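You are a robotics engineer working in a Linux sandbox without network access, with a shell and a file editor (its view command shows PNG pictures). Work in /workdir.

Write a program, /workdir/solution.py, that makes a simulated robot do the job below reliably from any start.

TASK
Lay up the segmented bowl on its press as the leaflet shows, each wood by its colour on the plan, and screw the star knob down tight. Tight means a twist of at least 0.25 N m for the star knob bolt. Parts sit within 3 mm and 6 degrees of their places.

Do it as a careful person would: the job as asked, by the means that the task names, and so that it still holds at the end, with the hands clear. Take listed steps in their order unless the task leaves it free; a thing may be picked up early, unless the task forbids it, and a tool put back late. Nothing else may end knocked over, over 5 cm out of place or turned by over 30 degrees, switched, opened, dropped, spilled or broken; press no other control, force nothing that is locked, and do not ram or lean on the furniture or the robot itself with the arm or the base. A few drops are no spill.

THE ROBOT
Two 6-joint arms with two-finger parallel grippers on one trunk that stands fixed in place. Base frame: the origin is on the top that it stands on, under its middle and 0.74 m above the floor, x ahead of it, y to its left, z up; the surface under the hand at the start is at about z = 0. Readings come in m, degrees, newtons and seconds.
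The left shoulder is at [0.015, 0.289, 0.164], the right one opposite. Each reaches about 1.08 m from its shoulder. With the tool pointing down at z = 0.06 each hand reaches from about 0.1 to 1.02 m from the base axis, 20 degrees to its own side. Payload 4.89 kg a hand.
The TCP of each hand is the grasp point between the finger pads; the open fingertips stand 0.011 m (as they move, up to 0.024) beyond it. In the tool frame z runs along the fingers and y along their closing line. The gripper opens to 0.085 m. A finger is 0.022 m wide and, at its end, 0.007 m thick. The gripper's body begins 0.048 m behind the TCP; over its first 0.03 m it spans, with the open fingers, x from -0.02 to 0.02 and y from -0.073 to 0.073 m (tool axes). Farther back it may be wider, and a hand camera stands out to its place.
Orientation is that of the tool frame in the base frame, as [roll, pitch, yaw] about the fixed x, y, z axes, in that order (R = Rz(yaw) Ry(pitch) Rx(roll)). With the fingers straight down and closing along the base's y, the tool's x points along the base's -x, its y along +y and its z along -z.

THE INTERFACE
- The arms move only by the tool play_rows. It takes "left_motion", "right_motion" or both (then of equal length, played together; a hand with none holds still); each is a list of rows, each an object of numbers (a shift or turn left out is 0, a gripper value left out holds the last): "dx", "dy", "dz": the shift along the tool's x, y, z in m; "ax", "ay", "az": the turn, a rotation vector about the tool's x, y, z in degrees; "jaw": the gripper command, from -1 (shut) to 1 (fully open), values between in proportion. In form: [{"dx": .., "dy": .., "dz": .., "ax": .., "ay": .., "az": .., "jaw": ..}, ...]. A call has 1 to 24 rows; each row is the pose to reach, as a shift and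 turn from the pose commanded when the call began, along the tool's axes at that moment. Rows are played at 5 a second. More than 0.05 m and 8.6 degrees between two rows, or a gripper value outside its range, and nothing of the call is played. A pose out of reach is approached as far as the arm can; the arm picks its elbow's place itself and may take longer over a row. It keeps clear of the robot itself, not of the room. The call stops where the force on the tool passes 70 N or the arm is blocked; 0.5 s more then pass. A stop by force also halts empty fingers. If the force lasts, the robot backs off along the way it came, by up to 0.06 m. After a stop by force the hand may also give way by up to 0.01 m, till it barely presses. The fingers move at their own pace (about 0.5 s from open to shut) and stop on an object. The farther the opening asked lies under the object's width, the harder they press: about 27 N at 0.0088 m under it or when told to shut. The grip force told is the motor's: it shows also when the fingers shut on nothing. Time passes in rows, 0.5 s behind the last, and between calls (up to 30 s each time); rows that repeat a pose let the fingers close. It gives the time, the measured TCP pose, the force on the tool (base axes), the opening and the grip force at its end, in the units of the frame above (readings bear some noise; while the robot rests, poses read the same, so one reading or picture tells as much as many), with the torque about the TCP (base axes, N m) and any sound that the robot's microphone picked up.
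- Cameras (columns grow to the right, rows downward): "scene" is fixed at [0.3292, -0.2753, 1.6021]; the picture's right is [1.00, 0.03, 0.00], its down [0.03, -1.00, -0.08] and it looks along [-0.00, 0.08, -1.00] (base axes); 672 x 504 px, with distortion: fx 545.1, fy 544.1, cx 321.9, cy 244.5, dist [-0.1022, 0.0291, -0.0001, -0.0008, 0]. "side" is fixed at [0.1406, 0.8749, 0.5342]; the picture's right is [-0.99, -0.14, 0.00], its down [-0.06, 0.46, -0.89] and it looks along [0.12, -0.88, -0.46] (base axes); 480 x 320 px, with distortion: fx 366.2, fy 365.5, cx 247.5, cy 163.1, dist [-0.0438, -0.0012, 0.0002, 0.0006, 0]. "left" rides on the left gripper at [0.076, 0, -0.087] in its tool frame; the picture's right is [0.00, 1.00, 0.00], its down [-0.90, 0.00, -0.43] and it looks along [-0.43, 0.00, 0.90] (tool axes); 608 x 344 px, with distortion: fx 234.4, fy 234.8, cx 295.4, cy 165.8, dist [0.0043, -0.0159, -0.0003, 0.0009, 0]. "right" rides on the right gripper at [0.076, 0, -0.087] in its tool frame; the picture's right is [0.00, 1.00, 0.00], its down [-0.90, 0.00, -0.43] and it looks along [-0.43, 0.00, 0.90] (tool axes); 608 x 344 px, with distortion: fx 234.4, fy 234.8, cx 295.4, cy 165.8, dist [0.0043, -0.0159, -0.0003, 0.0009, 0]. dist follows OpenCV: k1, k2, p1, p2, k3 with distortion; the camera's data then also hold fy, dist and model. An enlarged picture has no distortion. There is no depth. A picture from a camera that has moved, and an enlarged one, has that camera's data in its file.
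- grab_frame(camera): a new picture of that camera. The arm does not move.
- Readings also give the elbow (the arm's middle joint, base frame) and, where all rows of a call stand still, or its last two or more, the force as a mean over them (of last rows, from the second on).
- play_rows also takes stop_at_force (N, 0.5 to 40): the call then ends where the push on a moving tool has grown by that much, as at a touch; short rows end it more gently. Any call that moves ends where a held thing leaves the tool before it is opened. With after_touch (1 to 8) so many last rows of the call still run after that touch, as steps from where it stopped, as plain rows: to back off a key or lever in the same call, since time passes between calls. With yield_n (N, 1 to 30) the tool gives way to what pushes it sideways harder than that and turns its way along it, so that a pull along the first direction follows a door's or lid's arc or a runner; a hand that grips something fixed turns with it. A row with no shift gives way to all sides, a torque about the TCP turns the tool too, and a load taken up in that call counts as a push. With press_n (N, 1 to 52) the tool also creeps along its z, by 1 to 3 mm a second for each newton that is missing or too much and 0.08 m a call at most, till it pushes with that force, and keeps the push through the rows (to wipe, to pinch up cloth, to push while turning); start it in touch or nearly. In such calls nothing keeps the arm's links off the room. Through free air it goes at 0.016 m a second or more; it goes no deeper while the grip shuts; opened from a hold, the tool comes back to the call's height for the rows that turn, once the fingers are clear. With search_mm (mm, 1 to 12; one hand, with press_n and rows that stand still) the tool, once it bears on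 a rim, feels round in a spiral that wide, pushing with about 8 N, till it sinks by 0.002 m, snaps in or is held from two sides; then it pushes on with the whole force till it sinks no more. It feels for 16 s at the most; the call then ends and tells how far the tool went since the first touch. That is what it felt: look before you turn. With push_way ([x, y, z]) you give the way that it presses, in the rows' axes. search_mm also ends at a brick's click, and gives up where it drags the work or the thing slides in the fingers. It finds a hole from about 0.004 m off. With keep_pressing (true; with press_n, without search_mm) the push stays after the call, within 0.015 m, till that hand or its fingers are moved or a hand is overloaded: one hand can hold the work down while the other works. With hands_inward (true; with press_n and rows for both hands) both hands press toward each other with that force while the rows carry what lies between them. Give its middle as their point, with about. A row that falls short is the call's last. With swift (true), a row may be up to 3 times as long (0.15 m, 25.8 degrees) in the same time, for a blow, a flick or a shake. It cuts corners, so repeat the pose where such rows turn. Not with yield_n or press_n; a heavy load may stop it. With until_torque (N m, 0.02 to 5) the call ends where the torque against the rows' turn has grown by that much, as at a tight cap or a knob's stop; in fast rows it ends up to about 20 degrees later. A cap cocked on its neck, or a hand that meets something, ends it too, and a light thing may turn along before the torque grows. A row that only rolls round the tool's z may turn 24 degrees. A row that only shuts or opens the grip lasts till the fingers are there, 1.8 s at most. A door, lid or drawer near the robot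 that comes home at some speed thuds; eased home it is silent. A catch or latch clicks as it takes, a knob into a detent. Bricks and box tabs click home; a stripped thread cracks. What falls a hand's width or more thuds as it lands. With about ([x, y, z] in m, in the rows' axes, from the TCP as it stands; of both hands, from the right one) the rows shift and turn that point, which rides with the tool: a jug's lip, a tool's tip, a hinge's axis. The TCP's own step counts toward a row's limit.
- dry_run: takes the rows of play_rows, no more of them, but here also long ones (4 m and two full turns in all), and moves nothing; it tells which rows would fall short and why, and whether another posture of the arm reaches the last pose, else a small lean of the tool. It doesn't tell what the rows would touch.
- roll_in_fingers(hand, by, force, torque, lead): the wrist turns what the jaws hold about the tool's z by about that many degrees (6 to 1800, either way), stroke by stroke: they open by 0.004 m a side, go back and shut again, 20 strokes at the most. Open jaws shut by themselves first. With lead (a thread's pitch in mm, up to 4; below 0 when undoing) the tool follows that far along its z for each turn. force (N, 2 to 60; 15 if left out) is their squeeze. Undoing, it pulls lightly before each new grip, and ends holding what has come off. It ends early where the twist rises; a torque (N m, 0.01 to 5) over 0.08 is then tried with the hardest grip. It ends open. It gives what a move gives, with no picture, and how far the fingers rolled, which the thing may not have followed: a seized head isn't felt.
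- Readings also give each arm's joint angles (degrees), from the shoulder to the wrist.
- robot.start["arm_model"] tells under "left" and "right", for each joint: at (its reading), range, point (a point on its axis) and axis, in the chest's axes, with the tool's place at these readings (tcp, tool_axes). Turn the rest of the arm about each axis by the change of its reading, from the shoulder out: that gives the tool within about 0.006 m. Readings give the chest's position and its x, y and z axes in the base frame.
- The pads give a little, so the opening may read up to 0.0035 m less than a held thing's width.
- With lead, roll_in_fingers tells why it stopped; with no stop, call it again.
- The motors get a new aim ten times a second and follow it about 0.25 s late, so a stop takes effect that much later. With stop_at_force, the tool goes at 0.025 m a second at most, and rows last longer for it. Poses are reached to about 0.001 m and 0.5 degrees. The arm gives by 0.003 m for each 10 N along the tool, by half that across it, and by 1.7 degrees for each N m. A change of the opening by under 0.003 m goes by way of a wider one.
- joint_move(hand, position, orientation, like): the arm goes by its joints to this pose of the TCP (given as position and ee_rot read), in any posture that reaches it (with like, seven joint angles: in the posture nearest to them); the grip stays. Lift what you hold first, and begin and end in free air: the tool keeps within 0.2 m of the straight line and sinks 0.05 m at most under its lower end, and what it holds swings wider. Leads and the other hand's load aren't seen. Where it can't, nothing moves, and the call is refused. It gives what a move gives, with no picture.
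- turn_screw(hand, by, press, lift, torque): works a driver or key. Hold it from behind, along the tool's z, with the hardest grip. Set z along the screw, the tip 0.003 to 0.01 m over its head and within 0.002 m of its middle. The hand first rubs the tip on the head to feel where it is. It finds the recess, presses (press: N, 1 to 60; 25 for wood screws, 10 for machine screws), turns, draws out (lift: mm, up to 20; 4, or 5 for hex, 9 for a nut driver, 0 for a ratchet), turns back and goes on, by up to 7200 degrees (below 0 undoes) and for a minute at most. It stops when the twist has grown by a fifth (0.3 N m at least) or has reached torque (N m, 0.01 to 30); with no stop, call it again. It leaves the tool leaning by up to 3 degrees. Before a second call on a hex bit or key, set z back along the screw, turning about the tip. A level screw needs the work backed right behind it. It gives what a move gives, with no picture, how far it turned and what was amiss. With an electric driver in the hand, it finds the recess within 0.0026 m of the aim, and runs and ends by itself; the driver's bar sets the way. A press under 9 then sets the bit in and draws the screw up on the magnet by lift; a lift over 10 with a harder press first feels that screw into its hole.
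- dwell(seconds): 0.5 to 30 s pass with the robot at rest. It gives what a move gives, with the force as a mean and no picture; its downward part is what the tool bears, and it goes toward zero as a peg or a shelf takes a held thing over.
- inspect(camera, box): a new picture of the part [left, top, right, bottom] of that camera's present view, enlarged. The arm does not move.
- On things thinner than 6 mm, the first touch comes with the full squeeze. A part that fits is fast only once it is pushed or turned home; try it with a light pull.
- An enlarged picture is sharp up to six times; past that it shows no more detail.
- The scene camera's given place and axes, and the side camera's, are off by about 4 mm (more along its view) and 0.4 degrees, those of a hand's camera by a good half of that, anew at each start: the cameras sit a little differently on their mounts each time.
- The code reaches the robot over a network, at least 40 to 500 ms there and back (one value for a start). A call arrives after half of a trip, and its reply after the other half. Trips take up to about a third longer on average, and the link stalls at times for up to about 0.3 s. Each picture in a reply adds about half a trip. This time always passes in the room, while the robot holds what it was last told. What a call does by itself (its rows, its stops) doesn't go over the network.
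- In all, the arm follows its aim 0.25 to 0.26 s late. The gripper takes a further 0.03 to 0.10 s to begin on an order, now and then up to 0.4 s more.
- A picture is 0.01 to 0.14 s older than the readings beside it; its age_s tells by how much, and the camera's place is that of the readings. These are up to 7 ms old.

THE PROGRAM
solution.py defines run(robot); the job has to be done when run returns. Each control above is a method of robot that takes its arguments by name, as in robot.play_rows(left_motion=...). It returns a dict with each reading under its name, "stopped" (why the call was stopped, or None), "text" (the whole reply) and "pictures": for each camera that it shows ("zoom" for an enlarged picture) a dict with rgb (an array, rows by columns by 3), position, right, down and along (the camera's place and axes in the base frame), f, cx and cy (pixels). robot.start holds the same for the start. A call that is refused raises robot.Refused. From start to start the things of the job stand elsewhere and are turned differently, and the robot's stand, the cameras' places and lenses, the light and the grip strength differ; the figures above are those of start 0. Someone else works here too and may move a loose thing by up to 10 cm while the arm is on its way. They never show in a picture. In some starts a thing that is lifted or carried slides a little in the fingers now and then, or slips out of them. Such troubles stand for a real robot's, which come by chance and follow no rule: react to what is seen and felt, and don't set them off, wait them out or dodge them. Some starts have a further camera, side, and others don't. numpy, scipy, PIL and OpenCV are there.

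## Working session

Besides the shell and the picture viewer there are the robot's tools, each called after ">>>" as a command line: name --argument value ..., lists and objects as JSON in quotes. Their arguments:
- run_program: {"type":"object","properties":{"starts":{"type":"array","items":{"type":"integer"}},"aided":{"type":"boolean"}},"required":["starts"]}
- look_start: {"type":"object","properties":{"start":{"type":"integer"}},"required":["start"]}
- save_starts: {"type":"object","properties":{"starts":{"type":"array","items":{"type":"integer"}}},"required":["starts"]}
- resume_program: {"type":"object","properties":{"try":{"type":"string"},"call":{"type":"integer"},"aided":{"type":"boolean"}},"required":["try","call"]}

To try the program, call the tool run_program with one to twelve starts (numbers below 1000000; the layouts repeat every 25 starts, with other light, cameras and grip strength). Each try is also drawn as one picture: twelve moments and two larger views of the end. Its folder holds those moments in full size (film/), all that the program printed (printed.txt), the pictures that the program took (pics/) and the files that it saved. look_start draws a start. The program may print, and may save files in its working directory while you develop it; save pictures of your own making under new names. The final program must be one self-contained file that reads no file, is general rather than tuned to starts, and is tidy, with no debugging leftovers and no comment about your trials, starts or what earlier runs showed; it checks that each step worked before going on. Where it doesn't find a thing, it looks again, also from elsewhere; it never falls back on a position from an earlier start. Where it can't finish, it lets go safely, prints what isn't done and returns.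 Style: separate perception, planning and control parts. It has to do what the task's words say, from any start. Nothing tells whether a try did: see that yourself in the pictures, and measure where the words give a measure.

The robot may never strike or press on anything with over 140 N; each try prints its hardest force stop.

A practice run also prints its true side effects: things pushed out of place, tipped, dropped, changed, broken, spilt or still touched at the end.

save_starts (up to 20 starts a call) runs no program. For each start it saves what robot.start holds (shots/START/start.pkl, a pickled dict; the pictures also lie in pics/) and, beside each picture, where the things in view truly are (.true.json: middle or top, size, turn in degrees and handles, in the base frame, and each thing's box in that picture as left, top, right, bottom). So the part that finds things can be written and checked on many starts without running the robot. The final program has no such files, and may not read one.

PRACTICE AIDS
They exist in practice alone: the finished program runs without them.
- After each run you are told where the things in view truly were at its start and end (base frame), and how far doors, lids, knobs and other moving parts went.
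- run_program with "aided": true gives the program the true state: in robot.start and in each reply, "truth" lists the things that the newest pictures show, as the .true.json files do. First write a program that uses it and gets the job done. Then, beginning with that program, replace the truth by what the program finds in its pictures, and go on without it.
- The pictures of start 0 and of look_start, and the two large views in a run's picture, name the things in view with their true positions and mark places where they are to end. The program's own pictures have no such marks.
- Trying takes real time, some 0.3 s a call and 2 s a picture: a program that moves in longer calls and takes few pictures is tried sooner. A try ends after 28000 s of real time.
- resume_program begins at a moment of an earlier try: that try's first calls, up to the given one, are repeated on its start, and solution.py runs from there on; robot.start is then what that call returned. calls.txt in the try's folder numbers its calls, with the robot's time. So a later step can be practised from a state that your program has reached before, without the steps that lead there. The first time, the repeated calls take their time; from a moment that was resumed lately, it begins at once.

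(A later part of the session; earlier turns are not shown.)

>>> run_program --starts '[20,21,22,23,24,100,102,104,105,107,112,115]'

```text
start 20: the program ran to its end; ended at 1351 s after 759 calls; force stops 0; side effects: none; picture: runs/027_start20/film.png
truly, at the start (base frame, m): short cream segment middle [0.181, 0.055, 0.016], turned -145.0 degrees; short brown segment middle [0.305, 0.163, 0.016], turned -89.0 degrees; short cream segment middle [0.153, 0.324, 0.016], turned -157.0 degrees; short brown segment middle [0.364, 0.126, 0.016], turned 114.0 degrees; short cream segment middle [0.237, 0.151, 0.016], turned 140.0 degrees; short brown segment middle [0.326, 0.037, 0.016], turned -100.0 degrees; short cream segment middle [0.248, 0.04, 0.016], turned -80.0 degrees; short brown segment middle [0.304, 0.288, 0.016], turned -81.0 degrees; long red segment middle [0.43, 0.038, 0.016], turned -89.0 degrees; long cream segment middle [0.541, 0.17, 0.011], turned 18.0 degrees; long red segment middle [0.429, 0.277, 0.016], turned -95.0 degrees; long cream segment middle [0.36, 0.285, 0.011], turned -83.0 degrees; long red segment middle [0.559, 0.077, 0.016], turned -76.0 degrees; long cream segment middle [0.433, 0.135, 0.011], turned -107.0 degrees; long red segment middle [0.516, -0.015, 0.016], turned -90.0 degrees; long cream segment middle [0.517, 0.259, 0.011], turned 38.0 degrees
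truly, at the end (base frame, m): short cream segment middle [0.38, -0.208, 0.048], turned 179.0 degrees; short brown segment middle [0.421, -0.109, 0.047], turned -44.0 degrees; short cream segment middle [0.38, -0.092, 0.047], turned 0.0 degrees; short brown segment middle [0.339, -0.109, 0.047], turned 45.0 degrees; short cream segment middle [0.322, -0.15, 0.048], turned 89.0 degrees; short brown segment middle [0.421, -0.191, 0.048], turned -136.0 degrees; short cream segment middle [0.438, -0.15, 0.047], turned -90.0 degrees; short brown segment middle [0.339, -0.191, 0.048], turned 133.0 degrees; long red segment middle [0.353, -0.215, 0.069], turned 157.0 degrees; long cream segment middle [0.353, -0.085, 0.065], turned 22.0 degrees; long red segment middle [0.316, -0.123, 0.069], turned 68.0 degrees; long cream segment middle [0.315, -0.176, 0.065], turned 112.0 degrees; long red segment middle [0.406, -0.086, 0.069], turned -23.0 degrees; long cream segment middle [0.406, -0.215, 0.065], turned -158.0 degrees; long red segment middle [0.445, -0.177, 0.069], turned -112.0 degrees; long cream segment middle [0.445, -0.124, 0.065], turned -67.0 degrees
trouble: the short cream segment is not where it was
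seated: short cream segment, 0.6 mm and 0.2 degrees from its place
seated: short cream segment, 0.6 mm and 0.4 degrees from its place
seated: short cream segment, 0.6 mm and 0.4 degrees from its place
trouble: the right arm stopped on its way: stopped in row 1 (right hand): the held thing left the tool; the commanded pose is now the measured one
seated: short cream segment, 0.5 mm and 0.4 degrees from its place
seated: short brown segment, 0.4 mm and 0.2 degrees from its place
seated: short brown segment, 0.1 mm and 0.4 degrees from its place
seated: short brown segment, 0.5 mm and 0.4 degrees from its place
seated: short brown segment, 0.5 mm and 0.5 degrees from its place
trouble: the right arm stopped on its way: stopped in row 2 (right hand): the held thing left the tool; the commanded pose is now the measured one
seated: long red segment, 0.8 mm and 0.2 degrees from its place
seated: long red segment, 0.9 mm and 0.4 degrees from its place
seated: long red segment, 0.7 mm and 0.2 degrees from its place
seated: long red segment, 0.8 mm and 0.4 degrees from its place
seated: long cream segment, 0.3 mm and 0.2 degrees from its place
seated: long cream segment, 1.0 mm and 0.1 degrees from its place
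seated: long cream segment, 0.6 mm and 0.5 degrees from its place
seated: long cream segment, 0.5 mm and 0.2 degrees from its place
seated: rim ring, 0.9 mm and 0.4 degrees from its place
seated: pressure plate, 0.5 mm and 0.1 degrees from its place
trouble: the left arm stopped on its way: stopped in row 1 (left hand): the held thing left the tool; the commanded pose is now the measured one
seated: washer, 0.8 mm and 0.1 degrees from its place
tightened: star knob, by 1886 degrees to a twist of 0.52 N m
done: the bowl is laid up and the star knob is tight

start 21: the program ran to its end; ended at 999 s after 601 calls; force stops 0; side effects: none; picture: runs/027_start21/film.png
truly, at the start (base frame, m): short cream segment middle [0.168, -0.087, 0.016], turned -59.0 degrees; short brown segment middle [0.213, 0.088, 0.016], turned -91.0 degrees; short cream segment middle [0.151, 0.143, 0.016], turned -107.0 degrees; short brown segment middle [0.373, 0.21, 0.016], turned -99.0 degrees; short cream segment middle [0.225, 0.234, 0.016], turned -84.0 degrees; short brown segment middle [0.342, 0.129, 0.016], turned 43.0 degrees; short cream segment middle [0.276, 0.089, 0.016], turned -84.0 degrees; short brown segment middle [0.229, 0.324, 0.016], turned -67.0 degrees; long red segment middle [0.521, 0.074, 0.016], turned 4.0 degrees; long cream segment middle [0.495, 0.147, 0.011], turned -96.0 degrees; long red segment middle [0.434, 0.328, 0.016], turned -94.0 degrees; long cream segment middle [0.369, 0.322, 0.011], turned -64.0 degrees; long red segment middle [0.559, -0.004, 0.016], turned 73.0 degrees; long cream segment middle [0.438, 0.19, 0.011], turned -75.0 degrees; long red segment middle [0.574, 0.152, 0.016], turned -86.0 degrees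; long cream segment middle [0.565, 0.309, 0.011], turned 18.0 degrees
truly, at the end (base frame, m): short cream segment middle [0.38, -0.042, 0.048], turned 1.0 degrees; short brown segment middle [0.421, -0.059, 0.048], turned -44.0 degrees; short cream segment middle [0.38, -0.158, 0.047], turned 180.0 degrees; short brown segment middle [0.421, -0.141, 0.048], turned -134.0 degrees; short cream segment middle [0.322, -0.1, 0.047], turned 90.0 degrees; short brown segment middle [0.339, -0.059, 0.047], turned 44.0 degrees; short brown segment middle [0.339, -0.141, 0.047], turned 135.0 degrees; long red segment middle [0.353, -0.165, 0.069], turned 157.0 degrees; long cream segment middle [0.407, -0.165, 0.065], turned -158.0 degrees; long red segment middle [0.407, -0.035, 0.069], turned -22.0 degrees; long cream segment middle [0.315, -0.126, 0.065], turned 113.0 degrees; long red segment middle [0.315, -0.073, 0.069], turned 67.0 degrees; long cream segment middle [0.445, -0.073, 0.065], turned -68.0 degrees; long red segment middle [0.445, -0.127, 0.069], turned -111.0 degrees; long cream segment middle [0.353, -0.036, 0.065], turned 22.0 degrees; brown rim ring middle [0.38, -0.099, 0.082], turned -90.0 degrees
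seated: short cream segment, 0.8 mm and 0.2 degrees from its place
seated: short cream segment, 0.6 mm and 0.1 degrees from its place
seated: short cream segment, 0.7 mm and 0.3 degrees from its place
seated: short cream segment, 0.4 mm and 0.1 degrees from its place
seated: short brown segment, 0.1 mm and 0.1 degrees from its place
seated: short brown segment, 0.4 mm and 0.1 degrees from its place
seated: short brown segment, 1.2 mm and 0.2 degrees from its place
seated: short brown segment, 0.6 mm and 0.2 degrees from its place
seated: long red segment, 1.1 mm and 0.3 degrees from its place
seated: long red segment, 0.9 mm and 0.4 degrees from its place
seated: long red segment, 0.6 mm and 0.2 degrees from its place
seated: long red segment, 0.6 mm and 0.2 degrees from its place
seated: long cream segment, 0.8 mm and 0.3 degrees from its place
seated: long cream segment, 0.9 mm and 0.6 degrees from its place
seated: long cream segment, 0.9 mm and 0.4 degrees from its place
seated: long cream segment, 0.3 mm and 0.5 degrees from its place
seated: rim ring, 0.9 mm and 0.3 degrees from its place
seated: pressure plate, 0.4 mm and 0.1 degrees from its place
seated: washer, 1.5 mm and 0.1 degrees from its place
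tightened: star knob, by 1885 degrees to a twist of 0.51 N m
done: the bowl is laid up and the star knob is tight

start 22: the program ran to its end; ended at 1214 s after 624 calls; force stops 0; side effects: none; picture: runs/027_start22/film.png
truly, at the start (base frame, m): short cream segment middle [0.156, 0.088, 0.016], turned 177.0 degrees; short brown segment middle [0.311, 0.148, 0.016], turned -86.0 degrees; short cream segment middle [0.155, 0.274, 0.016], turned -72.0 degrees; short brown segment middle [0.243, 0.041, 0.016], turned -111.0 degrees; short cream segment middle [0.254, 0.129, 0.016], turned -78.0 degrees; short brown segment middle [0.37, 0.028, 0.016], turned -103.0 degrees; short cream segment middle [0.307, 0.07, 0.016], turned -86.0 degrees; short brown segment middle [0.287, 0.356, 0.016], turned -68.0 degrees; long red segment middle [0.517, -0.056, 0.016], turned -77.0 degrees; long cream segment middle [0.488, 0.103, 0.011], turned -89.0 degrees; long red segment middle [0.463, 0.291, 0.016], turned -80.0 degrees; long cream segment middle [0.38, 0.26, 0.011], turned 83.0 degrees; long red segment middle [0.558, 0.13, 0.016], turned -32.0 degrees; long cream segment middle [0.419, 0.139, 0.011], turned -87.0 degrees; long red segment middle [0.43, 0.037, 0.016], turned -79.0 degrees; long cream segment middle [0.569, 0.323, 0.011], turned -30.0 degrees
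truly, at the end (base frame, m): short cream segment middle [0.38, -0.208, 0.047], turned -180.0 degrees; short brown segment middle [0.339, -0.109, 0.047], turned 45.0 degrees; short cream segment middle [0.322, -0.151, 0.047], turned 91.0 degrees; short brown segment middle [0.421, -0.109, 0.048], turned -45.0 degrees; short cream segment middle [0.438, -0.15, 0.048], turned -89.0 degrees; short brown segment middle [0.421, -0.191, 0.047], turned -134.0 degrees; short cream segment middle [0.38, -0.092, 0.048], turned 0.0 degrees; short brown segment middle [0.339, -0.192, 0.047], turned 136.0 degrees; long red segment middle [0.315, -0.124, 0.069], turned 68.0 degrees; long cream segment middle [0.444, -0.124, 0.065], turned -68.0 degrees; long red segment middle [0.354, -0.215, 0.069], turned 157.0 degrees; long cream segment middle [0.354, -0.086, 0.065], turned 23.0 degrees; long red segment middle [0.407, -0.085, 0.069], turned -22.0 degrees; long cream segment middle [0.407, -0.215, 0.065], turned -157.0 degrees; long red segment middle [0.445, -0.177, 0.069], turned -112.0 degrees; long cream segment middle [0.316, -0.178, 0.065], turned 113.0 degrees
seated: short cream segment, 0.8 mm and 0.2 degrees from its place
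seated: short cream segment, 0.8 mm and 0.4 degrees from its place
seated: short cream segment, 0.8 mm and 0.2 degrees from its place
trouble: the short cream segment is not where it was
seated: short cream segment, 0.6 mm and 0.2 degrees from its place
seated: short brown segment, 0.3 mm and 0.3 degrees from its place
seated: short brown segment, 0.7 mm and 0.1 degrees from its place
seated: short brown segment, 0.4 mm and 0.3 degrees from its place
seated: short brown segment, 1.2 mm and 0.2 degrees from its place
seated: long red segment, 0.4 mm and 0.2 degrees from its place
seated: long red segment, 0.6 mm and 0.6 degrees from its place
seated: long red segment, 0.7 mm and 0.2 degrees from its place
seated: long red segment, 1.2 mm and 0.3 degrees from its place
seated: long cream segment, 0.8 mm and 0.4 degrees from its place
seated: long cream segment, 0.4 mm and 0.2 degrees from its place
seated: long cream segment, 0.6 mm and 0.3 degrees from its place
seated: long cream segment, 0.7 mm and 0.4 degrees from its place
seated: rim ring, 0.7 mm and 0.5 degrees from its place
seated: pressure plate, 0.6 mm and 0.1 degrees from its place
seated: washer, 1.4 mm and 0.4 degrees from its place
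tightened: star knob, by 1891 degrees to a twist of 0.50 N m
done: the bowl is laid up and the star knob is tight

start 23: the program ran to its end; ended at 1255 s after 705 calls; force stops 0; side effects: sb holder was pushed out of place; picture: runs/027_start23/film.png
truly, at the start (base frame, m): short cream segment middle [0.116, 0.0, 0.016], turned 92.0 degrees; short brown segment middle [0.258, 0.096, 0.016], turned -86.0 degrees; short cream segment middle [0.125, 0.225, 0.016], turned 65.0 degrees; short brown segment middle [0.348, 0.135, 0.016], turned -7.0 degrees; short cream segment middle [0.177, 0.127, 0.016], turned 62.0 degrees; short brown segment middle [0.326, 0.04, 0.016], turned -103.0 degrees; short cream segment middle [0.196, -0.015, 0.016], turned 75.0 degrees; short brown segment middle [0.413, 0.383, 0.016], turned 65.0 degrees; long red segment middle [0.416, 0.043, 0.016], turned -87.0 degrees; long cream segment middle [0.5, 0.186, 0.011], turned 173.0 degrees; long red segment middle [0.428, 0.247, 0.016], turned -90.0 degrees; long cream segment middle [0.323, 0.26, 0.011], turned -18.0 degrees; long red segment middle [0.542, -0.024, 0.016], turned -95.0 degrees; long cream segment middle [0.43, 0.13, 0.011], turned -87.0 degrees; long red segment middle [0.496, 0.091, 0.016], turned -114.0 degrees; long cream segment middle [0.531, 0.292, 0.011], turned -72.0 degrees
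truly, at the end (base frame, m): short cream segment middle [0.38, -0.208, 0.047], turned 179.0 degrees; short brown segment middle [0.339, -0.109, 0.048], turned 45.0 degrees; short cream segment middle [0.438, -0.15, 0.047], turned -91.0 degrees; short brown segment middle [0.421, -0.109, 0.048], turned -44.0 degrees; short cream segment middle [0.38, -0.092, 0.048], turned 0.0 degrees; short brown segment middle [0.421, -0.192, 0.047], turned -136.0 degrees; short cream segment middle [0.322, -0.15, 0.047], turned 90.0 degrees; short brown segment middle [0.339, -0.191, 0.047], turned 133.0 degrees; long red segment middle [0.407, -0.085, 0.069], turned -23.0 degrees; long cream segment middle [0.406, -0.216, 0.065], turned -157.0 degrees; long red segment middle [0.315, -0.123, 0.069], turned 67.0 degrees; long cream segment middle [0.353, -0.085, 0.065], turned 22.0 degrees; long red segment middle [0.445, -0.177, 0.069], turned -113.0 degrees; long cream segment middle [0.445, -0.123, 0.065], turned -67.0 degrees; long red segment middle [0.353, -0.215, 0.069], turned 159.0 degrees; long cream segment middle [0.315, -0.176, 0.065], turned 112.0 degrees
seated: short cream segment, 0.6 mm and 0.2 degrees from its place
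seated: short cream segment, 0.3 mm and 0.3 degrees from its place
seated: short cream segment, 0.8 mm and 0.1 degrees from its place
seated: short cream segment, 0.9 mm and 0.2 degrees from its place
seated: short brown segment, 0.5 mm and 0.2 degrees from its place
seated: short brown segment, 0.7 mm and 0.2 degrees from its place
seated: short brown segment, 0.7 mm and 0.4 degrees from its place
seated: short brown segment, 0.9 mm and 0.4 degrees from its place
seated: long red segment, 1.0 mm and 0.6 degrees from its place
seated: long red segment, 0.6 mm and 0.4 degrees from its place
seated: long red segment, 0.6 mm and 0.3 degrees from its place
seated: long red segment, 1.0 mm and 0.2 degrees from its place
trouble: the right arm stopped on its way: stopped in row 1 (right hand): the held thing left the tool; the commanded pose is now the measured one
seated: long cream segment, 1.1 mm and 0.2 degrees from its place
seated: long cream segment, 0.8 mm and 0.3 degrees from its place
seated: long cream segment, 0.5 mm and 0.2 degrees from its place
seated: long cream segment, 0.3 mm and 0.5 degrees from its place
seated: rim ring, 0.8 mm and 0.1 degrees from its place
seated: pressure plate, 0.9 mm and 0.0 degrees from its place
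seated: washer, 1.8 mm and 0.2 degrees from its place
tightened: star knob, by 1896 degrees to a twist of 0.56 N m
done: the bowl is laid up and the star knob is tight

start 24: the program ran to its end; ended at 1742 s after 773 calls; force stops 0; side effects: none; picture: runs/027_start24/film.png
truly, at the start (base frame, m): short cream segment middle [0.205, 0.132, 0.016], turned 176.0 degrees; short brown segment middle [0.31, 0.098, 0.016], turned -94.0 degrees; short cream segment middle [0.263, 0.356, 0.016], turned -168.0 degrees; short brown segment middle [0.379, 0.123, 0.016], turned -109.0 degrees; short cream segment middle [0.101, 0.208, 0.016], turned 85.0 degrees; short brown segment middle [0.367, 0.034, 0.016], turned -94.0 degrees; short cream segment middle [0.227, -0.008, 0.016], turned -155.0 degrees; short brown segment middle [0.258, 0.29, 0.016], turned -167.0 degrees; long red segment middle [0.433, 0.028, 0.016], turned -75.0 degrees; long cream segment middle [0.489, 0.134, 0.011], turned -85.0 degrees; long red segment middle [0.499, 0.229, 0.016], turned -147.0 degrees; long cream segment middle [0.385, 0.244, 0.011], turned -59.0 degrees; long red segment middle [0.545, 0.08, 0.016], turned -94.0 degrees; long cream segment middle [0.437, 0.128, 0.011], turned -92.0 degrees; long red segment middle [0.489, 0.045, 0.016], turned -91.0 degrees; long cream segment middle [0.407, 0.341, 0.011], turned 116.0 degrees
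truly, at the end (base frame, m): short cream segment middle [0.322, -0.15, 0.047], turned 89.0 degrees; short brown segment middle [0.421, -0.109, 0.048], turned -45.0 degrees; short cream segment middle [0.438, -0.15, 0.047], turned -89.0 degrees; short brown segment middle [0.339, -0.191, 0.047], turned 135.0 degrees; short brown segment middle [0.421, -0.191, 0.047], turned -134.0 degrees; short cream segment middle [0.38, -0.208, 0.047], turned 180.0 degrees; short brown segment middle [0.339, -0.109, 0.048], turned 45.0 degrees; long red segment middle [0.407, -0.085, 0.069], turned -23.0 degrees; long cream segment middle [0.315, -0.176, 0.065], turned 112.0 degrees; long red segment middle [0.353, -0.215, 0.069], turned 157.0 degrees; long cream segment middle [0.445, -0.123, 0.065], turned -68.0 degrees; long red segment middle [0.316, -0.123, 0.069], turned 67.0 degrees; long cream segment middle [0.407, -0.215, 0.065], turned -157.0 degrees; long red segment middle [0.445, -0.177, 0.069], turned -112.0 degrees; long cream segment middle [0.354, -0.085, 0.065], turned 22.0 degrees; brown rim ring middle [0.38, -0.15, 0.082], turned 0.0 degrees
seated: short cream segment, 0.5 mm and 0.3 degrees from its place
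seated: short cream segment, 0.5 mm and 0.4 degrees from its place
seated: short cream segment, 0.8 mm and 0.3 degrees from its place
trouble: the right arm stopped on its way: stopped in row 1 (right hand): the held thing left the tool; the commanded pose is now the measured one
seated: short cream segment, 0.2 mm and 0.2 degrees from its place
seated: short brown segment, 0.7 mm and 0.2 degrees from its place
seated: short brown segment, 1.0 mm and 0.2 degrees from its place
trouble: the right arm stopped on its way: stopped in row 1 (right hand): the held thing left the tool; the commanded pose is now the measured one
seated: short brown segment, 0.8 mm and 0.3 degrees from its place
trouble: the short brown segment is not where it was
seated: short brown segment, 0.6 mm and 0.5 degrees from its place
seated: long red segment, 0.3 mm and 0.1 degrees from its place
seated: long red segment, 0.5 mm and 0.4 degrees from its place
seated: long red segment, 0.7 mm and 0.2 degrees from its place
seated: long red segment, 0.3 mm and 0.4 degrees from its place
trouble: the right arm stopped on its way: stopped in row 1 (right hand): the held thing left the tool; the commanded pose is now the measured one
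seated: long cream segment, 0.8 mm and 0.2 degrees from its place
seated: long cream segment, 0.8 mm and 0.3 degrees from its place
seated: long cream segment, 1.0 mm and 0.2 degrees from its place
seated: long cream segment, 0.8 mm and 0.1 degrees from its place
seated: rim ring, 1.7 mm and 0.3 degrees from its place
seated: pressure plate, 0.2 mm and 0.1 degrees from its place
seated: washer, 0.9 mm and 0.1 degrees from its place
tightened: star knob, by 1889 degrees to a twist of 0.52 N m
done: the bowl is laid up and the star knob is tight

start 100: the program ran to its end; ended at 1091 s after 677 calls; force stops 0; side effects: none; picture: runs/027_start100/film.png
truly, at the start (base frame, m): short cream segment middle [0.178, -0.009, 0.016], turned 112.0 degrees; short brown segment middle [0.256, 0.13, 0.016], turned -74.0 degrees; short cream segment middle [0.099, 0.287, 0.016], turned 166.0 degrees; short brown segment middle [0.324, 0.161, 0.016], turned -68.0 degrees; short cream segment middle [0.139, 0.142, 0.016], turned -157.0 degrees; short brown segment middle [0.35, 0.021, 0.016], turned -90.0 degrees; short cream segment middle [0.282, 0.047, 0.016], turned -65.0 degrees; short brown segment middle [0.326, 0.38, 0.016], turned 97.0 degrees; long red segment middle [0.426, 0.052, 0.016], turned -95.0 degrees; long cream segment middle [0.545, 0.101, 0.011], turned -70.0 degrees; long red segment middle [0.421, 0.236, 0.016], turned -90.0 degrees; long cream segment middle [0.327, 0.247, 0.011], turned -116.0 degrees; long red segment middle [0.555, -0.062, 0.016], turned -82.0 degrees; long cream segment middle [0.47, 0.147, 0.011], turned -91.0 degrees; long red segment middle [0.497, 0.008, 0.016], turned -77.0 degrees; long cream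 segment middle [0.54, 0.236, 0.011], turned -44.0 degrees
truly, at the end (base frame, m): short brown segment middle [0.421, -0.109, 0.047], turned -45.0 degrees; short cream segment middle [0.38, -0.092, 0.047], turned 1.0 degrees; short brown segment middle [0.339, -0.191, 0.048], turned 135.0 degrees; short cream segment middle [0.38, -0.208, 0.048], turned -180.0 degrees; short brown segment middle [0.421, -0.191, 0.048], turned -134.0 degrees; short cream segment middle [0.438, -0.15, 0.047], turned -90.0 degrees; short brown segment middle [0.339, -0.109, 0.047], turned 45.0 degrees; long red segment middle [0.445, -0.177, 0.069], turned -113.0 degrees; long cream segment middle [0.444, -0.124, 0.065], turned -68.0 degrees; long red segment middle [0.353, -0.215, 0.069], turned 158.0 degrees; long cream segment middle [0.407, -0.215, 0.065], turned -158.0 degrees; long red segment middle [0.407, -0.086, 0.069], turned -24.0 degrees; long cream segment middle [0.353, -0.086, 0.065], turned 22.0 degrees; long red segment middle [0.315, -0.123, 0.069], turned 68.0 degrees; long cream segment middle [0.315, -0.177, 0.065], turned 112.0 degrees; brown rim ring middle [0.38, -0.151, 0.082], turned 180.0 degrees
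trouble: the short cream segment is not where it was
seated: short cream segment, 0.9 mm and 0.1 degrees from its place
seated: short cream segment, 0.7 mm and 0.1 degrees from its place
seated: short cream segment, 0.6 mm and 0.2 degrees from its place
seated: short cream segment, 0.4 mm and 0.2 degrees from its place
seated: short brown segment, 0.4 mm and 0.1 degrees from its place
seated: short brown segment, 0.7 mm and 0.5 degrees from its place
seated: short brown segment, 0.5 mm and 0.3 degrees from its place
seated: short brown segment, 0.5 mm and 0.1 degrees from its place
seated: long red segment, 0.9 mm and 0.3 degrees from its place
seated: long red segment, 1.2 mm and 0.3 degrees from its place
seated: long red segment, 0.5 mm and 0.2 degrees from its place
seated: long red segment, 0.8 mm and 0.1 degrees from its place
seated: long cream segment, 1.1 mm and 0.2 degrees from its place
seated: long cream segment, 0.7 mm and 0.5 degrees from its place
seated: long cream segment, 1.1 mm and 0.2 degrees from its place
trouble: the right arm stopped on its way: stopped in row 3 (right hand): the held thing left the tool; the commanded pose is now the measured one
seated: long cream segment, 1.1 mm and 0.3 degrees from its place
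seated: rim ring, 1.0 mm and 0.2 degrees from its place
seated: pressure plate, 1.1 mm and 0.2 degrees from its place
seated: washer, 0.9 mm and 0.3 degrees from its place
tightened: star knob, by 1886 degrees to a twist of 0.54 N m
done: the bowl is laid up and the star knob is tight

start 102: the program ran to its end; ended at 1453 s after 777 calls; force stops 0; side effects: none; picture: runs/027_start102/film.png
truly, at the start (base frame, m): short cream segment middle [0.087, 0.162, 0.016], turned 22.0 degrees; short brown segment middle [0.252, 0.201, 0.016], turned 55.0 degrees; short cream segment middle [0.117, 0.292, 0.016], turned -84.0 degrees; short brown segment middle [0.362, 0.24, 0.016], turned -92.0 degrees; short cream segment middle [0.16, 0.197, 0.016], turned -95.0 degrees; short brown segment middle [0.315, 0.17, 0.016], turned -88.0 degrees; short cream segment middle [0.231, 0.071, 0.016], turned -129.0 degrees; short brown segment middle [0.188, 0.387, 0.016], turned 56.0 degrees; long red segment middle [0.42, 0.149, 0.016], turned -93.0 degrees; long cream segment middle [0.531, 0.211, 0.011], turned 151.0 degrees; long red segment middle [0.432, 0.338, 0.016], turned -110.0 degrees; long cream segment middle [0.373, 0.336, 0.011], turned -93.0 degrees; long red segment middle [0.575, 0.128, 0.016], turned -84.0 degrees; long cream segment middle [0.44, 0.24, 0.011], turned -85.0 degrees; long red segment middle [0.52, 0.116, 0.016], turned -82.0 degrees; long cream segment middle [0.556, 0.331, 0.011], turned -141.0 degrees
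truly, at the end (base frame, m): short cream segment middle [0.38, 0.008, 0.048], turned -3.0 degrees; short brown segment middle [0.339, -0.009, 0.048], turned 45.0 degrees; short cream segment middle [0.322, -0.05, 0.048], turned 90.0 degrees; short brown segment middle [0.423, -0.092, 0.049], turned -135.0 degrees; short cream segment middle [0.381, -0.108, 0.049], turned -179.0 degrees; short brown segment middle [0.422, -0.01, 0.048], turned -47.0 degrees; short cream segment middle [0.44, -0.051, 0.049], turned -90.0 degrees; short brown segment middle [0.339, -0.091, 0.048], turned 138.0 degrees; long red segment middle [0.453, -0.081, 0.069], turned -112.0 degrees; long cream segment middle [0.315, -0.077, 0.065], turned 113.0 degrees; long red segment middle [0.315, -0.023, 0.069], turned 67.0 degrees; long cream segment middle [0.409, -0.117, 0.067], turned -164.0 degrees; long red segment middle [0.354, -0.115, 0.072], turned 156.0 degrees; long cream segment middle [0.448, -0.024, 0.067], turned -61.0 degrees; long red segment middle [0.407, 0.014, 0.071], turned -21.0 degrees; long cream segment middle [0.353, 0.015, 0.065], turned 22.0 degrees
seated: short cream segment, 0.4 mm and 0.2 degrees from its place
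seated: short cream segment, 0.8 mm and 0.2 degrees from its place
seated: short cream segment, 0.5 mm and 0.2 degrees from its place
seated: short cream segment, 0.8 mm and 0.4 degrees from its place
seated: short brown segment, 0.3 mm and 0.1 degrees from its place
seated: short brown segment, 0.4 mm and 0.2 degrees from its place
seated: short brown segment, 0.4 mm and 0.4 degrees from its place
seated: short brown segment, 0.6 mm and 0.3 degrees from its place
seated: long red segment, 0.4 mm and 0.4 degrees from its place
trouble: the long red segment is not where it was
seated: long red segment, 0.7 mm and 0.3 degrees from its place
seated: long red segment, 0.7 mm and 0.2 degrees from its place
seated: long red segment, 1.0 mm and 0.4 degrees from its place
seated: long cream segment, 0.8 mm and 0.4 degrees from its place
seated: long cream segment, 0.4 mm and 0.2 degrees from its place
seated: long cream segment, 1.0 mm and 0.3 degrees from its place
seated: long cream segment, 0.6 mm and 0.3 degrees from its place
seated: rim ring, 0.8 mm and 0.4 degrees from its place
seated: pressure plate, 0.7 mm and 0.1 degrees from its place
seated: washer, 0.6 mm and 0.1 degrees from its place
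trouble: the star knob bolt does not go onto its seat
tightened: star knob, by 1365 degrees to a twist of 0.63 N m
done: the bowl is laid up and the star knob is tight

start 104: the program ran to its end; ended at 1184 s after 587 calls; force stops 0; side effects: none; picture: runs/027_start104/film.png
truly, at the start (base frame, m): short cream segment middle [0.122, 0.042, 0.016], turned 74.0 degrees; short brown segment middle [0.313, 0.25, 0.016], turned -93.0 degrees; short cream segment middle [0.089, 0.273, 0.016], turned 108.0 degrees; short brown segment middle [0.248, 0.225, 0.016], turned -86.0 degrees; short cream segment middle [0.165, 0.216, 0.016], turned -145.0 degrees; short brown segment middle [0.311, 0.131, 0.016], turned -133.0 degrees; short cream segment middle [0.234, 0.081, 0.016], turned -67.0 degrees; short brown segment middle [0.28, 0.363, 0.016], turned -121.0 degrees; long red segment middle [0.401, 0.147, 0.016], turned -81.0 degrees; long cream segment middle [0.533, 0.249, 0.011], turned -55.0 degrees; long red segment middle [0.434, 0.335, 0.016], turned -98.0 degrees; long cream segment middle [0.359, 0.355, 0.011], turned -100.0 degrees; long red segment middle [0.511, 0.065, 0.016], turned -157.0 degrees; long cream segment middle [0.457, 0.246, 0.011], turned -92.0 degrees; long red segment middle [0.494, 0.154, 0.016], turned -103.0 degrees; long cream segment middle [0.531, 0.379, 0.011], turned -114.0 degrees
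truly, at the end (base frame, m): short cream segment middle [0.322, -0.05, 0.047], turned 89.0 degrees; short brown segment middle [0.339, -0.009, 0.047], turned 46.0 degrees; short cream segment middle [0.38, 0.008, 0.047], turned 0.0 degrees; short brown segment middle [0.421, -0.009, 0.048], turned -44.0 degrees; short cream segment middle [0.38, -0.108, 0.047], turned -180.0 degrees; short brown segment middle [0.421, -0.091, 0.048], turned -135.0 degrees; short cream segment middle [0.438, -0.05, 0.048], turned -90.0 degrees; short brown segment middle [0.338, -0.091, 0.047], turned 135.0 degrees; long red segment middle [0.444, -0.077, 0.069], turned -112.0 degrees; long cream segment middle [0.444, -0.023, 0.065], turned -68.0 degrees; long red segment middle [0.315, -0.023, 0.069], turned 67.0 degrees; long cream segment middle [0.353, 0.014, 0.065], turned 23.0 degrees; long red segment middle [0.353, -0.115, 0.069], turned 157.0 degrees; long cream segment middle [0.407, -0.115, 0.065], turned -158.0 degrees; long red segment middle [0.406, 0.015, 0.069], turned -22.0 degrees; long cream segment middle [0.315, -0.076, 0.065], turned 113.0 degrees
seated: short cream segment, 0.9 mm and 0.4 degrees from its place
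seated: short cream segment, 0.7 mm and 0.2 degrees from its place
seated: short cream segment, 0.6 mm and 0.3 degrees from its place
seated: short cream segment, 0.6 mm and 0.3 degrees from its place
seated: short brown segment, 0.4 mm and 0.3 degrees from its place
seated: short brown segment, 0.5 mm and 0.1 degrees from its place
seated: short brown segment, 0.2 mm and 0.3 degrees from its place
seated: short brown segment, 0.5 mm and 0.2 degrees from its place
seated: long red segment, 0.8 mm and 0.2 degrees from its place
seated: long red segment, 1.0 mm and 0.5 degrees from its place
seated: long red segment, 0.7 mm and 0.5 degrees from its place
seated: long red segment, 1.1 mm and 0.3 degrees from its place
seated: long cream segment, 0.7 mm and 0.2 degrees from its place
seated: long cream segment, 0.3 mm and 0.2 degrees from its place
seated: long cream segment, 0.9 mm and 0.3 degrees from its place
seated: long cream segment, 0.7 mm and 0.3 degrees from its place
seated: rim ring, 0.5 mm and 0.3 degrees from its place
seated: pressure plate, 0.6 mm and 0.2 degrees from its place
seated: washer, 1.3 mm and 0.1 degrees from its place
tightened: star knob, by 1897 degrees to a twist of 0.53 N m
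done: the bowl is laid up and the star knob is tight

start 105: the program ran to its end; ended at 1629 s after 781 calls; force stops 0; side effects: none; picture: runs/027_start105/film.png
truly, at the start (base frame, m): short cream segment middle [0.1, 0.03, 0.016], turned 57.0 degrees; short brown segment middle [0.313, 0.259, 0.016], turned -76.0 degrees; short cream segment middle [0.086, 0.229, 0.016], turned 160.0 degrees; short brown segment middle [0.376, 0.248, 0.016], turned -91.0 degrees; short cream segment middle [0.261, 0.184, 0.016], turned 177.0 degrees; short brown segment middle [0.363, 0.16, 0.016], turned -107.0 degrees; short cream segment middle [0.262, 0.122, 0.016], turned 147.0 degrees; short brown segment middle [0.238, 0.399, 0.016], turned -123.0 degrees; long red segment middle [0.436, 0.13, 0.016], turned -99.0 degrees; long cream segment middle [0.54, 0.268, 0.011], turned 123.0 degrees; long red segment middle [0.42, 0.444, 0.016], turned 70.0 degrees; long cream segment middle [0.348, 0.368, 0.011], turned -109.0 degrees; long red segment middle [0.556, 0.151, 0.016], turned 95.0 degrees; long cream segment middle [0.441, 0.242, 0.011], turned -115.0 degrees; long red segment middle [0.577, 0.054, 0.016], turned -90.0 degrees; long cream segment middle [0.443, 0.35, 0.011], turned 92.0 degrees
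truly, at the end (base frame, m): short cream segment middle [0.438, -0.05, 0.047], turned -90.0 degrees; short brown segment middle [0.339, -0.091, 0.048], turned 135.0 degrees; short cream segment middle [0.38, 0.008, 0.047], turned 0.0 degrees; short brown segment middle [0.421, -0.009, 0.047], turned -47.0 degrees; short cream segment middle [0.38, -0.108, 0.048], turned 179.0 degrees; short brown segment middle [0.421, -0.091, 0.048], turned -136.0 degrees; short cream segment middle [0.322, -0.05, 0.047], turned 89.0 degrees; short brown segment middle [0.339, -0.009, 0.047], turned 45.0 degrees; long red segment middle [0.445, -0.077, 0.069], turned -111.0 degrees; long cream segment middle [0.315, -0.076, 0.065], turned 113.0 degrees; long red segment middle [0.353, -0.115, 0.069], turned 158.0 degrees; long cream segment middle [0.444, -0.023, 0.065], turned -67.0 degrees; long red segment middle [0.316, -0.023, 0.069], turned 67.0 degrees; long cream segment middle [0.406, -0.115, 0.065], turned -158.0 degrees; long red segment middle [0.407, 0.015, 0.069], turned -22.0 degrees; long cream segment middle [0.353, 0.015, 0.065], turned 23.0 degrees
seated: short cream segment, 0.3 mm and 0.4 degrees from its place
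seated: short cream segment, 0.7 mm and 0.4 degrees from its place
seated: short cream segment, 0.5 mm and 0.4 degrees from its place
trouble: the right hand did not get to its place: stopped in row 1 (right hand): the held thing left the tool; the commanded pose is now the measured one
seated: short cream segment, 0.7 mm and 0.2 degrees from its place
seated: short brown segment, 0.4 mm and 0.1 degrees from its place
seated: short brown segment, 0.4 mm and 0.4 degrees from its place
seated: short brown segment, 0.3 mm and 0.3 degrees from its place
seated: short brown segment, 0.3 mm and 0.3 degrees from its place
seated: long red segment, 1.0 mm and 0.2 degrees from its place
seated: long red segment, 1.1 mm and 0.5 degrees from its place
seated: long red segment, 0.7 mm and 0.4 degrees from its place
seated: long red segment, 0.6 mm and 0.5 degrees from its place
seated: long cream segment, 1.0 mm and 0.3 degrees from its place
seated: long cream segment, 0.6 mm and 0.5 degrees from its place
seated: long cream segment, 1.0 mm and 0.4 degrees from its place
seated: long cream segment, 1.3 mm and 0.4 degrees from its place
trouble: the left arm stopped on its way: stopped in row 2 (left hand): the held thing left the tool; the commanded pose is now the measured one
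seated: rim ring, 1.2 mm and 0.3 degrees from its place
seated: pressure plate, 0.3 mm and 0.2 degrees from its place
seated: washer, 1.1 mm and 0.4 degrees from its place
trouble: the fingers did not close on the star knob bolt
trouble: the right hand did not get to its place: stopped in row 1 (right hand): the force on the tool changed by as much as was asked; the commanded pose now lies on the row's line, as far along as the tool got
tightened: star knob, by 1902 degrees to a twist of 0.54 N m
done: the bowl is laid up and the star knob is tight

start 107: the program ran to its end; ended at 1174 s after 717 calls; force stops 0; side effects: none; picture: runs/027_start107/film.png
truly, at the start (base frame, m): short cream segment middle [0.168, 0.036, 0.016], turned 123.0 degrees; short brown segment middle [0.183, 0.209, 0.016], turned -116.0 degrees; short cream segment middle [0.195, 0.368, 0.016], turned 170.0 degrees; short brown segment middle [0.309, 0.198, 0.016], turned -169.0 degrees; short cream segment middle [0.096, 0.284, 0.016], turned 148.0 degrees; short brown segment middle [0.331, 0.117, 0.016], turned -90.0 degrees; short cream segment middle [0.255, 0.081, 0.016], turned -116.0 degrees; short brown segment middle [0.274, 0.283, 0.016], turned -87.0 degrees; long red segment middle [0.385, 0.107, 0.016], turned -98.0 degrees; long cream segment middle [0.442, 0.167, 0.011], turned -90.0 degrees; long red segment middle [0.4, 0.422, 0.016], turned 143.0 degrees; long cream segment middle [0.347, 0.303, 0.011], turned 49.0 degrees; long red segment middle [0.511, 0.164, 0.016], turned 143.0 degrees; long cream segment middle [0.378, 0.196, 0.011], turned -89.0 degrees; long red segment middle [0.513, 0.052, 0.016], turned -61.0 degrees;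 long cream segment middle [0.448, 0.302, 0.011], turned -103.0 degrees
truly, at the end (base frame, m): short cream segment middle [0.272, -0.1, 0.048], turned 90.0 degrees; short brown segment middle [0.371, -0.141, 0.047], turned -135.0 degrees; short cream segment middle [0.33, -0.042, 0.047], turned 0.0 degrees; short brown segment middle [0.289, -0.141, 0.048], turned 135.0 degrees; short cream segment middle [0.33, -0.158, 0.047], turned 180.0 degrees; short brown segment middle [0.289, -0.059, 0.048], turned 46.0 degrees; short cream segment middle [0.388, -0.1, 0.047], turned -90.0 degrees; short brown segment middle [0.371, -0.059, 0.047], turned -44.0 degrees; long red segment middle [0.357, -0.036, 0.069], turned -24.0 degrees; long cream segment middle [0.395, -0.073, 0.065], turned -67.0 degrees; long red segment middle [0.303, -0.165, 0.069], turned 158.0 degrees; long cream segment middle [0.303, -0.035, 0.065], turned 23.0 degrees; long red segment middle [0.266, -0.073, 0.069], turned 67.0 degrees; long cream segment middle [0.265, -0.127, 0.065], turned 113.0 degrees; long red segment middle [0.395, -0.127, 0.069], turned -113.0 degrees; long cream segment middle [0.357, -0.165, 0.065], turned -158.0 degrees
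seated: short cream segment, 0.6 mm and 0.3 degrees from its place
seated: short cream segment, 0.5 mm and 0.3 degrees from its place
seated: short cream segment, 0.4 mm and 0.4 degrees from its place
seated: short cream segment, 0.2 mm and 0.5 degrees from its place
trouble: the right arm stopped on its way: stopped in row 8 (right hand): the held thing left the tool; the commanded pose is now the measured one
seated: short brown segment, 0.5 mm and 0.4 degrees from its place
trouble: the left arm stopped on its way: stopped in row 2 (left hand): the held thing left the tool; the commanded pose is now the measured one
seated: short brown segment, 0.5 mm and 0.4 degrees from its place
seated: short brown segment, 0.7 mm and 0.2 degrees from its place
seated: short brown segment, 0.7 mm and 0.4 degrees from its place
seated: long red segment, 0.3 mm and 0.3 degrees from its place
seated: long red segment, 0.6 mm and 0.3 degrees from its place
seated: long red segment, 0.7 mm and 0.4 degrees from its place
seated: long red segment, 0.9 mm and 0.7 degrees from its place
seated: long cream segment, 1.0 mm and 0.5 degrees from its place
seated: long cream segment, 0.5 mm and 0.5 degrees from its place
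seated: long cream segment, 0.7 mm and 0.2 degrees from its place
seated: long cream segment, 0.2 mm and 0.6 degrees from its place
seated: rim ring, 0.7 mm and 0.2 degrees from its place
seated: pressure plate, 1.8 mm and 0.3 degrees from its place
seated: washer, 1.2 mm and 0.2 degrees from its place
tightened: star knob, by 1896 degrees to a twist of 0.52 N m
done: the bowl is laid up and the star knob is tight

start 112: the program ran to its end; ended at 1434 s after 710 calls; force stops 0; side effects: none; picture: runs/027_start112/film.png
truly, at the start (base frame, m): short cream segment middle [0.164, 0.152, 0.016], turned -91.0 degrees; short brown segment middle [0.3, 0.227, 0.016], turned -67.0 degrees; short cream segment middle [0.158, 0.245, 0.016], turned -64.0 degrees; short brown segment middle [0.485, 0.179, 0.016], turned -83.0 degrees; short cream segment middle [0.23, 0.269, 0.016], turned 80.0 degrees; short brown segment middle [0.268, 0.117, 0.016], turned -96.0 degrees; short cream segment middle [0.237, 0.042, 0.016], turned -38.0 degrees; short brown segment middle [0.235, 0.372, 0.016], turned -66.0 degrees; long red segment middle [0.424, 0.151, 0.016], turned -73.0 degrees; long cream segment middle [0.566, 0.244, 0.011], turned -74.0 degrees; long red segment middle [0.415, 0.358, 0.016], turned -92.0 degrees; long cream segment middle [0.361, 0.341, 0.011], turned -103.0 degrees; long red segment middle [0.519, 0.041, 0.016], turned 132.0 degrees; long cream segment middle [0.419, 0.25, 0.011], turned -89.0 degrees; long red segment middle [0.554, 0.153, 0.016], turned -106.0 degrees; long cream segment middle [0.493, 0.379, 0.011], turned 121.0 degrees
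truly, at the end (base frame, m): short cream segment middle [0.438, -0.05, 0.047], turned -90.0 degrees; short brown segment middle [0.421, -0.009, 0.047], turned -44.0 degrees; short cream segment middle [0.38, -0.108, 0.048], turned 180.0 degrees; short brown segment middle [0.339, -0.008, 0.047], turned 45.0 degrees; short cream segment middle [0.322, -0.05, 0.048], turned 89.0 degrees; short brown segment middle [0.421, -0.091, 0.047], turned -135.0 degrees; short cream segment middle [0.38, 0.008, 0.047], turned -2.0 degrees; short brown segment middle [0.339, -0.091, 0.048], turned 135.0 degrees; long red segment middle [0.445, -0.076, 0.069], turned -113.0 degrees; long cream segment middle [0.445, -0.023, 0.065], turned -68.0 degrees; long red segment middle [0.407, 0.015, 0.069], turned -23.0 degrees; long cream segment middle [0.315, -0.077, 0.065], turned 112.0 degrees; long red segment middle [0.315, -0.023, 0.069], turned 68.0 degrees; long cream segment middle [0.406, -0.115, 0.065], turned -158.0 degrees; long red segment middle [0.353, -0.114, 0.069], turned 157.0 degrees; long cream segment middle [0.354, 0.015, 0.065], turned 22.0 degrees
seated: short cream segment, 0.7 mm and 0.5 degrees from its place
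seated: short cream segment, 0.4 mm and 0.1 degrees from its place
trouble: the right arm stopped on its way: stopped in row 1 (right hand): the held thing left the tool; the commanded pose is now the measured one
seated: short cream segment, 0.7 mm and 0.3 degrees from its place
trouble: the short cream segment is not where it was
seated: short cream segment, 0.9 mm and 0.3 degrees from its place
seated: short brown segment, 0.8 mm and 0.4 degrees from its place
seated: short brown segment, 0.8 mm and 0.2 degrees from its place
seated: short brown segment, 0.6 mm and 0.5 degrees from its place
seated: short brown segment, 0.8 mm and 0.5 degrees from its place
seated: long red segment, 0.7 mm and 0.4 degrees from its place
trouble: the right arm stopped on its way: stopped in row 7 (right hand): the held thing left the tool; the commanded pose is now the measured one
seated: long red segment, 0.7 mm and 0.3 degrees from its place
seated: long red segment, 0.9 mm and 0.5 degrees from its place
seated: long red segment, 1.6 mm and 0.4 degrees from its place
seated: long cream segment, 0.7 mm and 0.2 degrees from its place
seated: long cream segment, 1.0 mm and 0.3 degrees from its place
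seated: long cream segment, 0.9 mm and 0.3 degrees from its place
seated: long cream segment, 0.4 mm and 0.2 degrees from its place
seated: rim ring, 0.7 mm and 0.4 degrees from its place
seated: pressure plate, 0.5 mm and 0.0 degrees from its place
seated: washer, 1.5 mm and 0.2 degrees from its place
tightened: star knob, by 1898 degrees to a twist of 0.52 N m
done: the bowl is laid up and the star knob is tight

start 115: the program ran to its end; ended at 1287 s after 728 calls; force stops 0; side effects: none; picture: runs/027_start115/film.png
truly, at the start (base frame, m): short cream segment middle [0.209, -0.074, 0.016], turned 114.0 degrees; short brown segment middle [0.268, 0.203, 0.016], turned -84.0 degrees; short cream segment middle [0.162, 0.3, 0.016], turned 44.0 degrees; short brown segment middle [0.327, 0.157, 0.016], turned -77.0 degrees; short cream segment middle [0.067, 0.093, 0.016], turned -160.0 degrees; short brown segment middle [0.379, 0.045, 0.016], turned -112.0 degrees; short cream segment middle [0.28, 0.06, 0.016], turned -69.0 degrees; short brown segment middle [0.312, 0.37, 0.016], turned -70.0 degrees; long red segment middle [0.525, -0.059, 0.016], turned -62.0 degrees; long cream segment middle [0.512, 0.16, 0.011], turned -75.0 degrees; long red segment middle [0.43, 0.274, 0.016], turned 78.0 degrees; long cream segment middle [0.37, 0.245, 0.011], turned -102.0 degrees; long red segment middle [0.579, 0.09, 0.016], turned 103.0 degrees; long cream segment middle [0.441, 0.136, 0.011], turned -91.0 degrees; long red segment middle [0.471, 0.041, 0.016], turned -76.0 degrees; long cream segment middle [0.448, 0.385, 0.011], turned -105.0 degrees
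truly, at the end (base frame, m): short cream segment middle [0.322, -0.15, 0.048], turned 89.0 degrees; short brown segment middle [0.421, -0.109, 0.047], turned -46.0 degrees; short cream segment middle [0.38, -0.092, 0.047], turned 1.0 degrees; short brown segment middle [0.339, -0.109, 0.048], turned 44.0 degrees; short cream segment middle [0.38, -0.208, 0.047], turned 180.0 degrees; short brown segment middle [0.421, -0.191, 0.047], turned -134.0 degrees; short cream segment middle [0.438, -0.15, 0.047], turned -90.0 degrees; short brown segment middle [0.338, -0.191, 0.048], turned 135.0 degrees; long red segment middle [0.353, -0.215, 0.069], turned 158.0 degrees; long cream segment middle [0.444, -0.124, 0.065], turned -67.0 degrees; long red segment middle [0.407, -0.085, 0.069], turned -22.0 degrees; long cream segment middle [0.353, -0.086, 0.065], turned 23.0 degrees; long red segment middle [0.315, -0.123, 0.069], turned 68.0 degrees; long cream segment middle [0.406, -0.215, 0.065], turned -158.0 degrees; long red segment middle [0.444, -0.177, 0.069], turned -112.0 degrees; long cream segment middle [0.315, -0.177, 0.065], turned 112.0 degrees
seated: short cream segment, 0.6 mm and 0.1 degrees from its place
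trouble: the short cream segment is not where it was
seated: short cream segment, 0.9 mm and 0.4 degrees from its place
trouble: the left arm stopped on its way: stopped in row 1 (left hand): the held thing left the tool; the commanded pose is now the measured one
seated: short cream segment, 0.3 mm and 0.2 degrees from its place
seated: short cream segment, 0.3 mm and 0.1 degrees from its place
seated: short brown segment, 0.8 mm and 0.4 degrees from its place
seated: short brown segment, 0.5 mm and 0.2 degrees from its place
seated: short brown segment, 0.7 mm and 0.3 degrees from its place
seated: short brown segment, 0.2 mm and 0.2 degrees from its place
seated: long red segment, 1.0 mm and 0.3 degrees from its place
trouble: the right arm stopped on its way: stopped in row 1 (right hand): the held thing left the tool; the commanded pose is now the measured one
seated: long red segment, 0.7 mm and 0.2 degrees from its place
seated: long red segment, 1.1 mm and 0.4 degrees from its place
seated: long red segment, 0.6 mm and 0.3 degrees from its place
seated: long cream segment, 0.5 mm and 0.4 degrees from its place
seated: long cream segment, 0.4 mm and 0.1 degrees from its place
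seated: long cream segment, 0.5 mm and 0.3 degrees from its place
seated: long cream segment, 0.4 mm and 0.3 degrees from its place
seated: rim ring, 0.5 mm and 0.0 degrees from its place
seated: pressure plate, 1.0 mm and 0.2 degrees from its place
seated: washer, 1.5 mm and 0.2 degrees from its place
tightened: star knob, by 1890 degrees to a twist of 0.55 N m
done: the bowl is laid up and the star knob is tight
```

```bash
cd /workdir; cp solution.py dev/final_027.py; ls runs/027_start23 runs/027_start23/film; ls runs/027_start23/pics | wc -l; ls runs/027_start23/pics | head -5; ls runs/027_start102/pics | tail -60 | grep png | tr '\n' ' '
```

```text
runs/027_start23:
calls.txt
film
film.png
pics
printed.txt
solution.py

runs/027_start23/film:
00_0s.png
01_52s.png
02_99s.png
03_144s.png
04_204s.png
05_296s.png
06_410s.png
07_573s.png
08_794s.png
09_932s.png
10_1096s.png
11_1255s.png
292
000_left.json
000_left.png
000_right.json
000_right.png
000_scene.json
567_zoom.png 577_zoom.png 579_zoom.png 584_zoom.png 591_zoom.png 595_zoom.png 602_zoom.png 605_zoom.png 612_zoom.png 622_zoom.png 634_zoom.png 643_zoom.png 644_zoom.png 645_zoom.png 646_zoom.png 647_zoom.png 648_zoom.png 649_zoom.png 650_zoom.png 651_zoom.png 657_zoom.png 660_zoom.png 662_zoom.png 670_zoom.png 672_zoom.png 677_zoom.png 686_zoom.png 690_zoom.png 695_zoom.png 700_zoom.png 
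```

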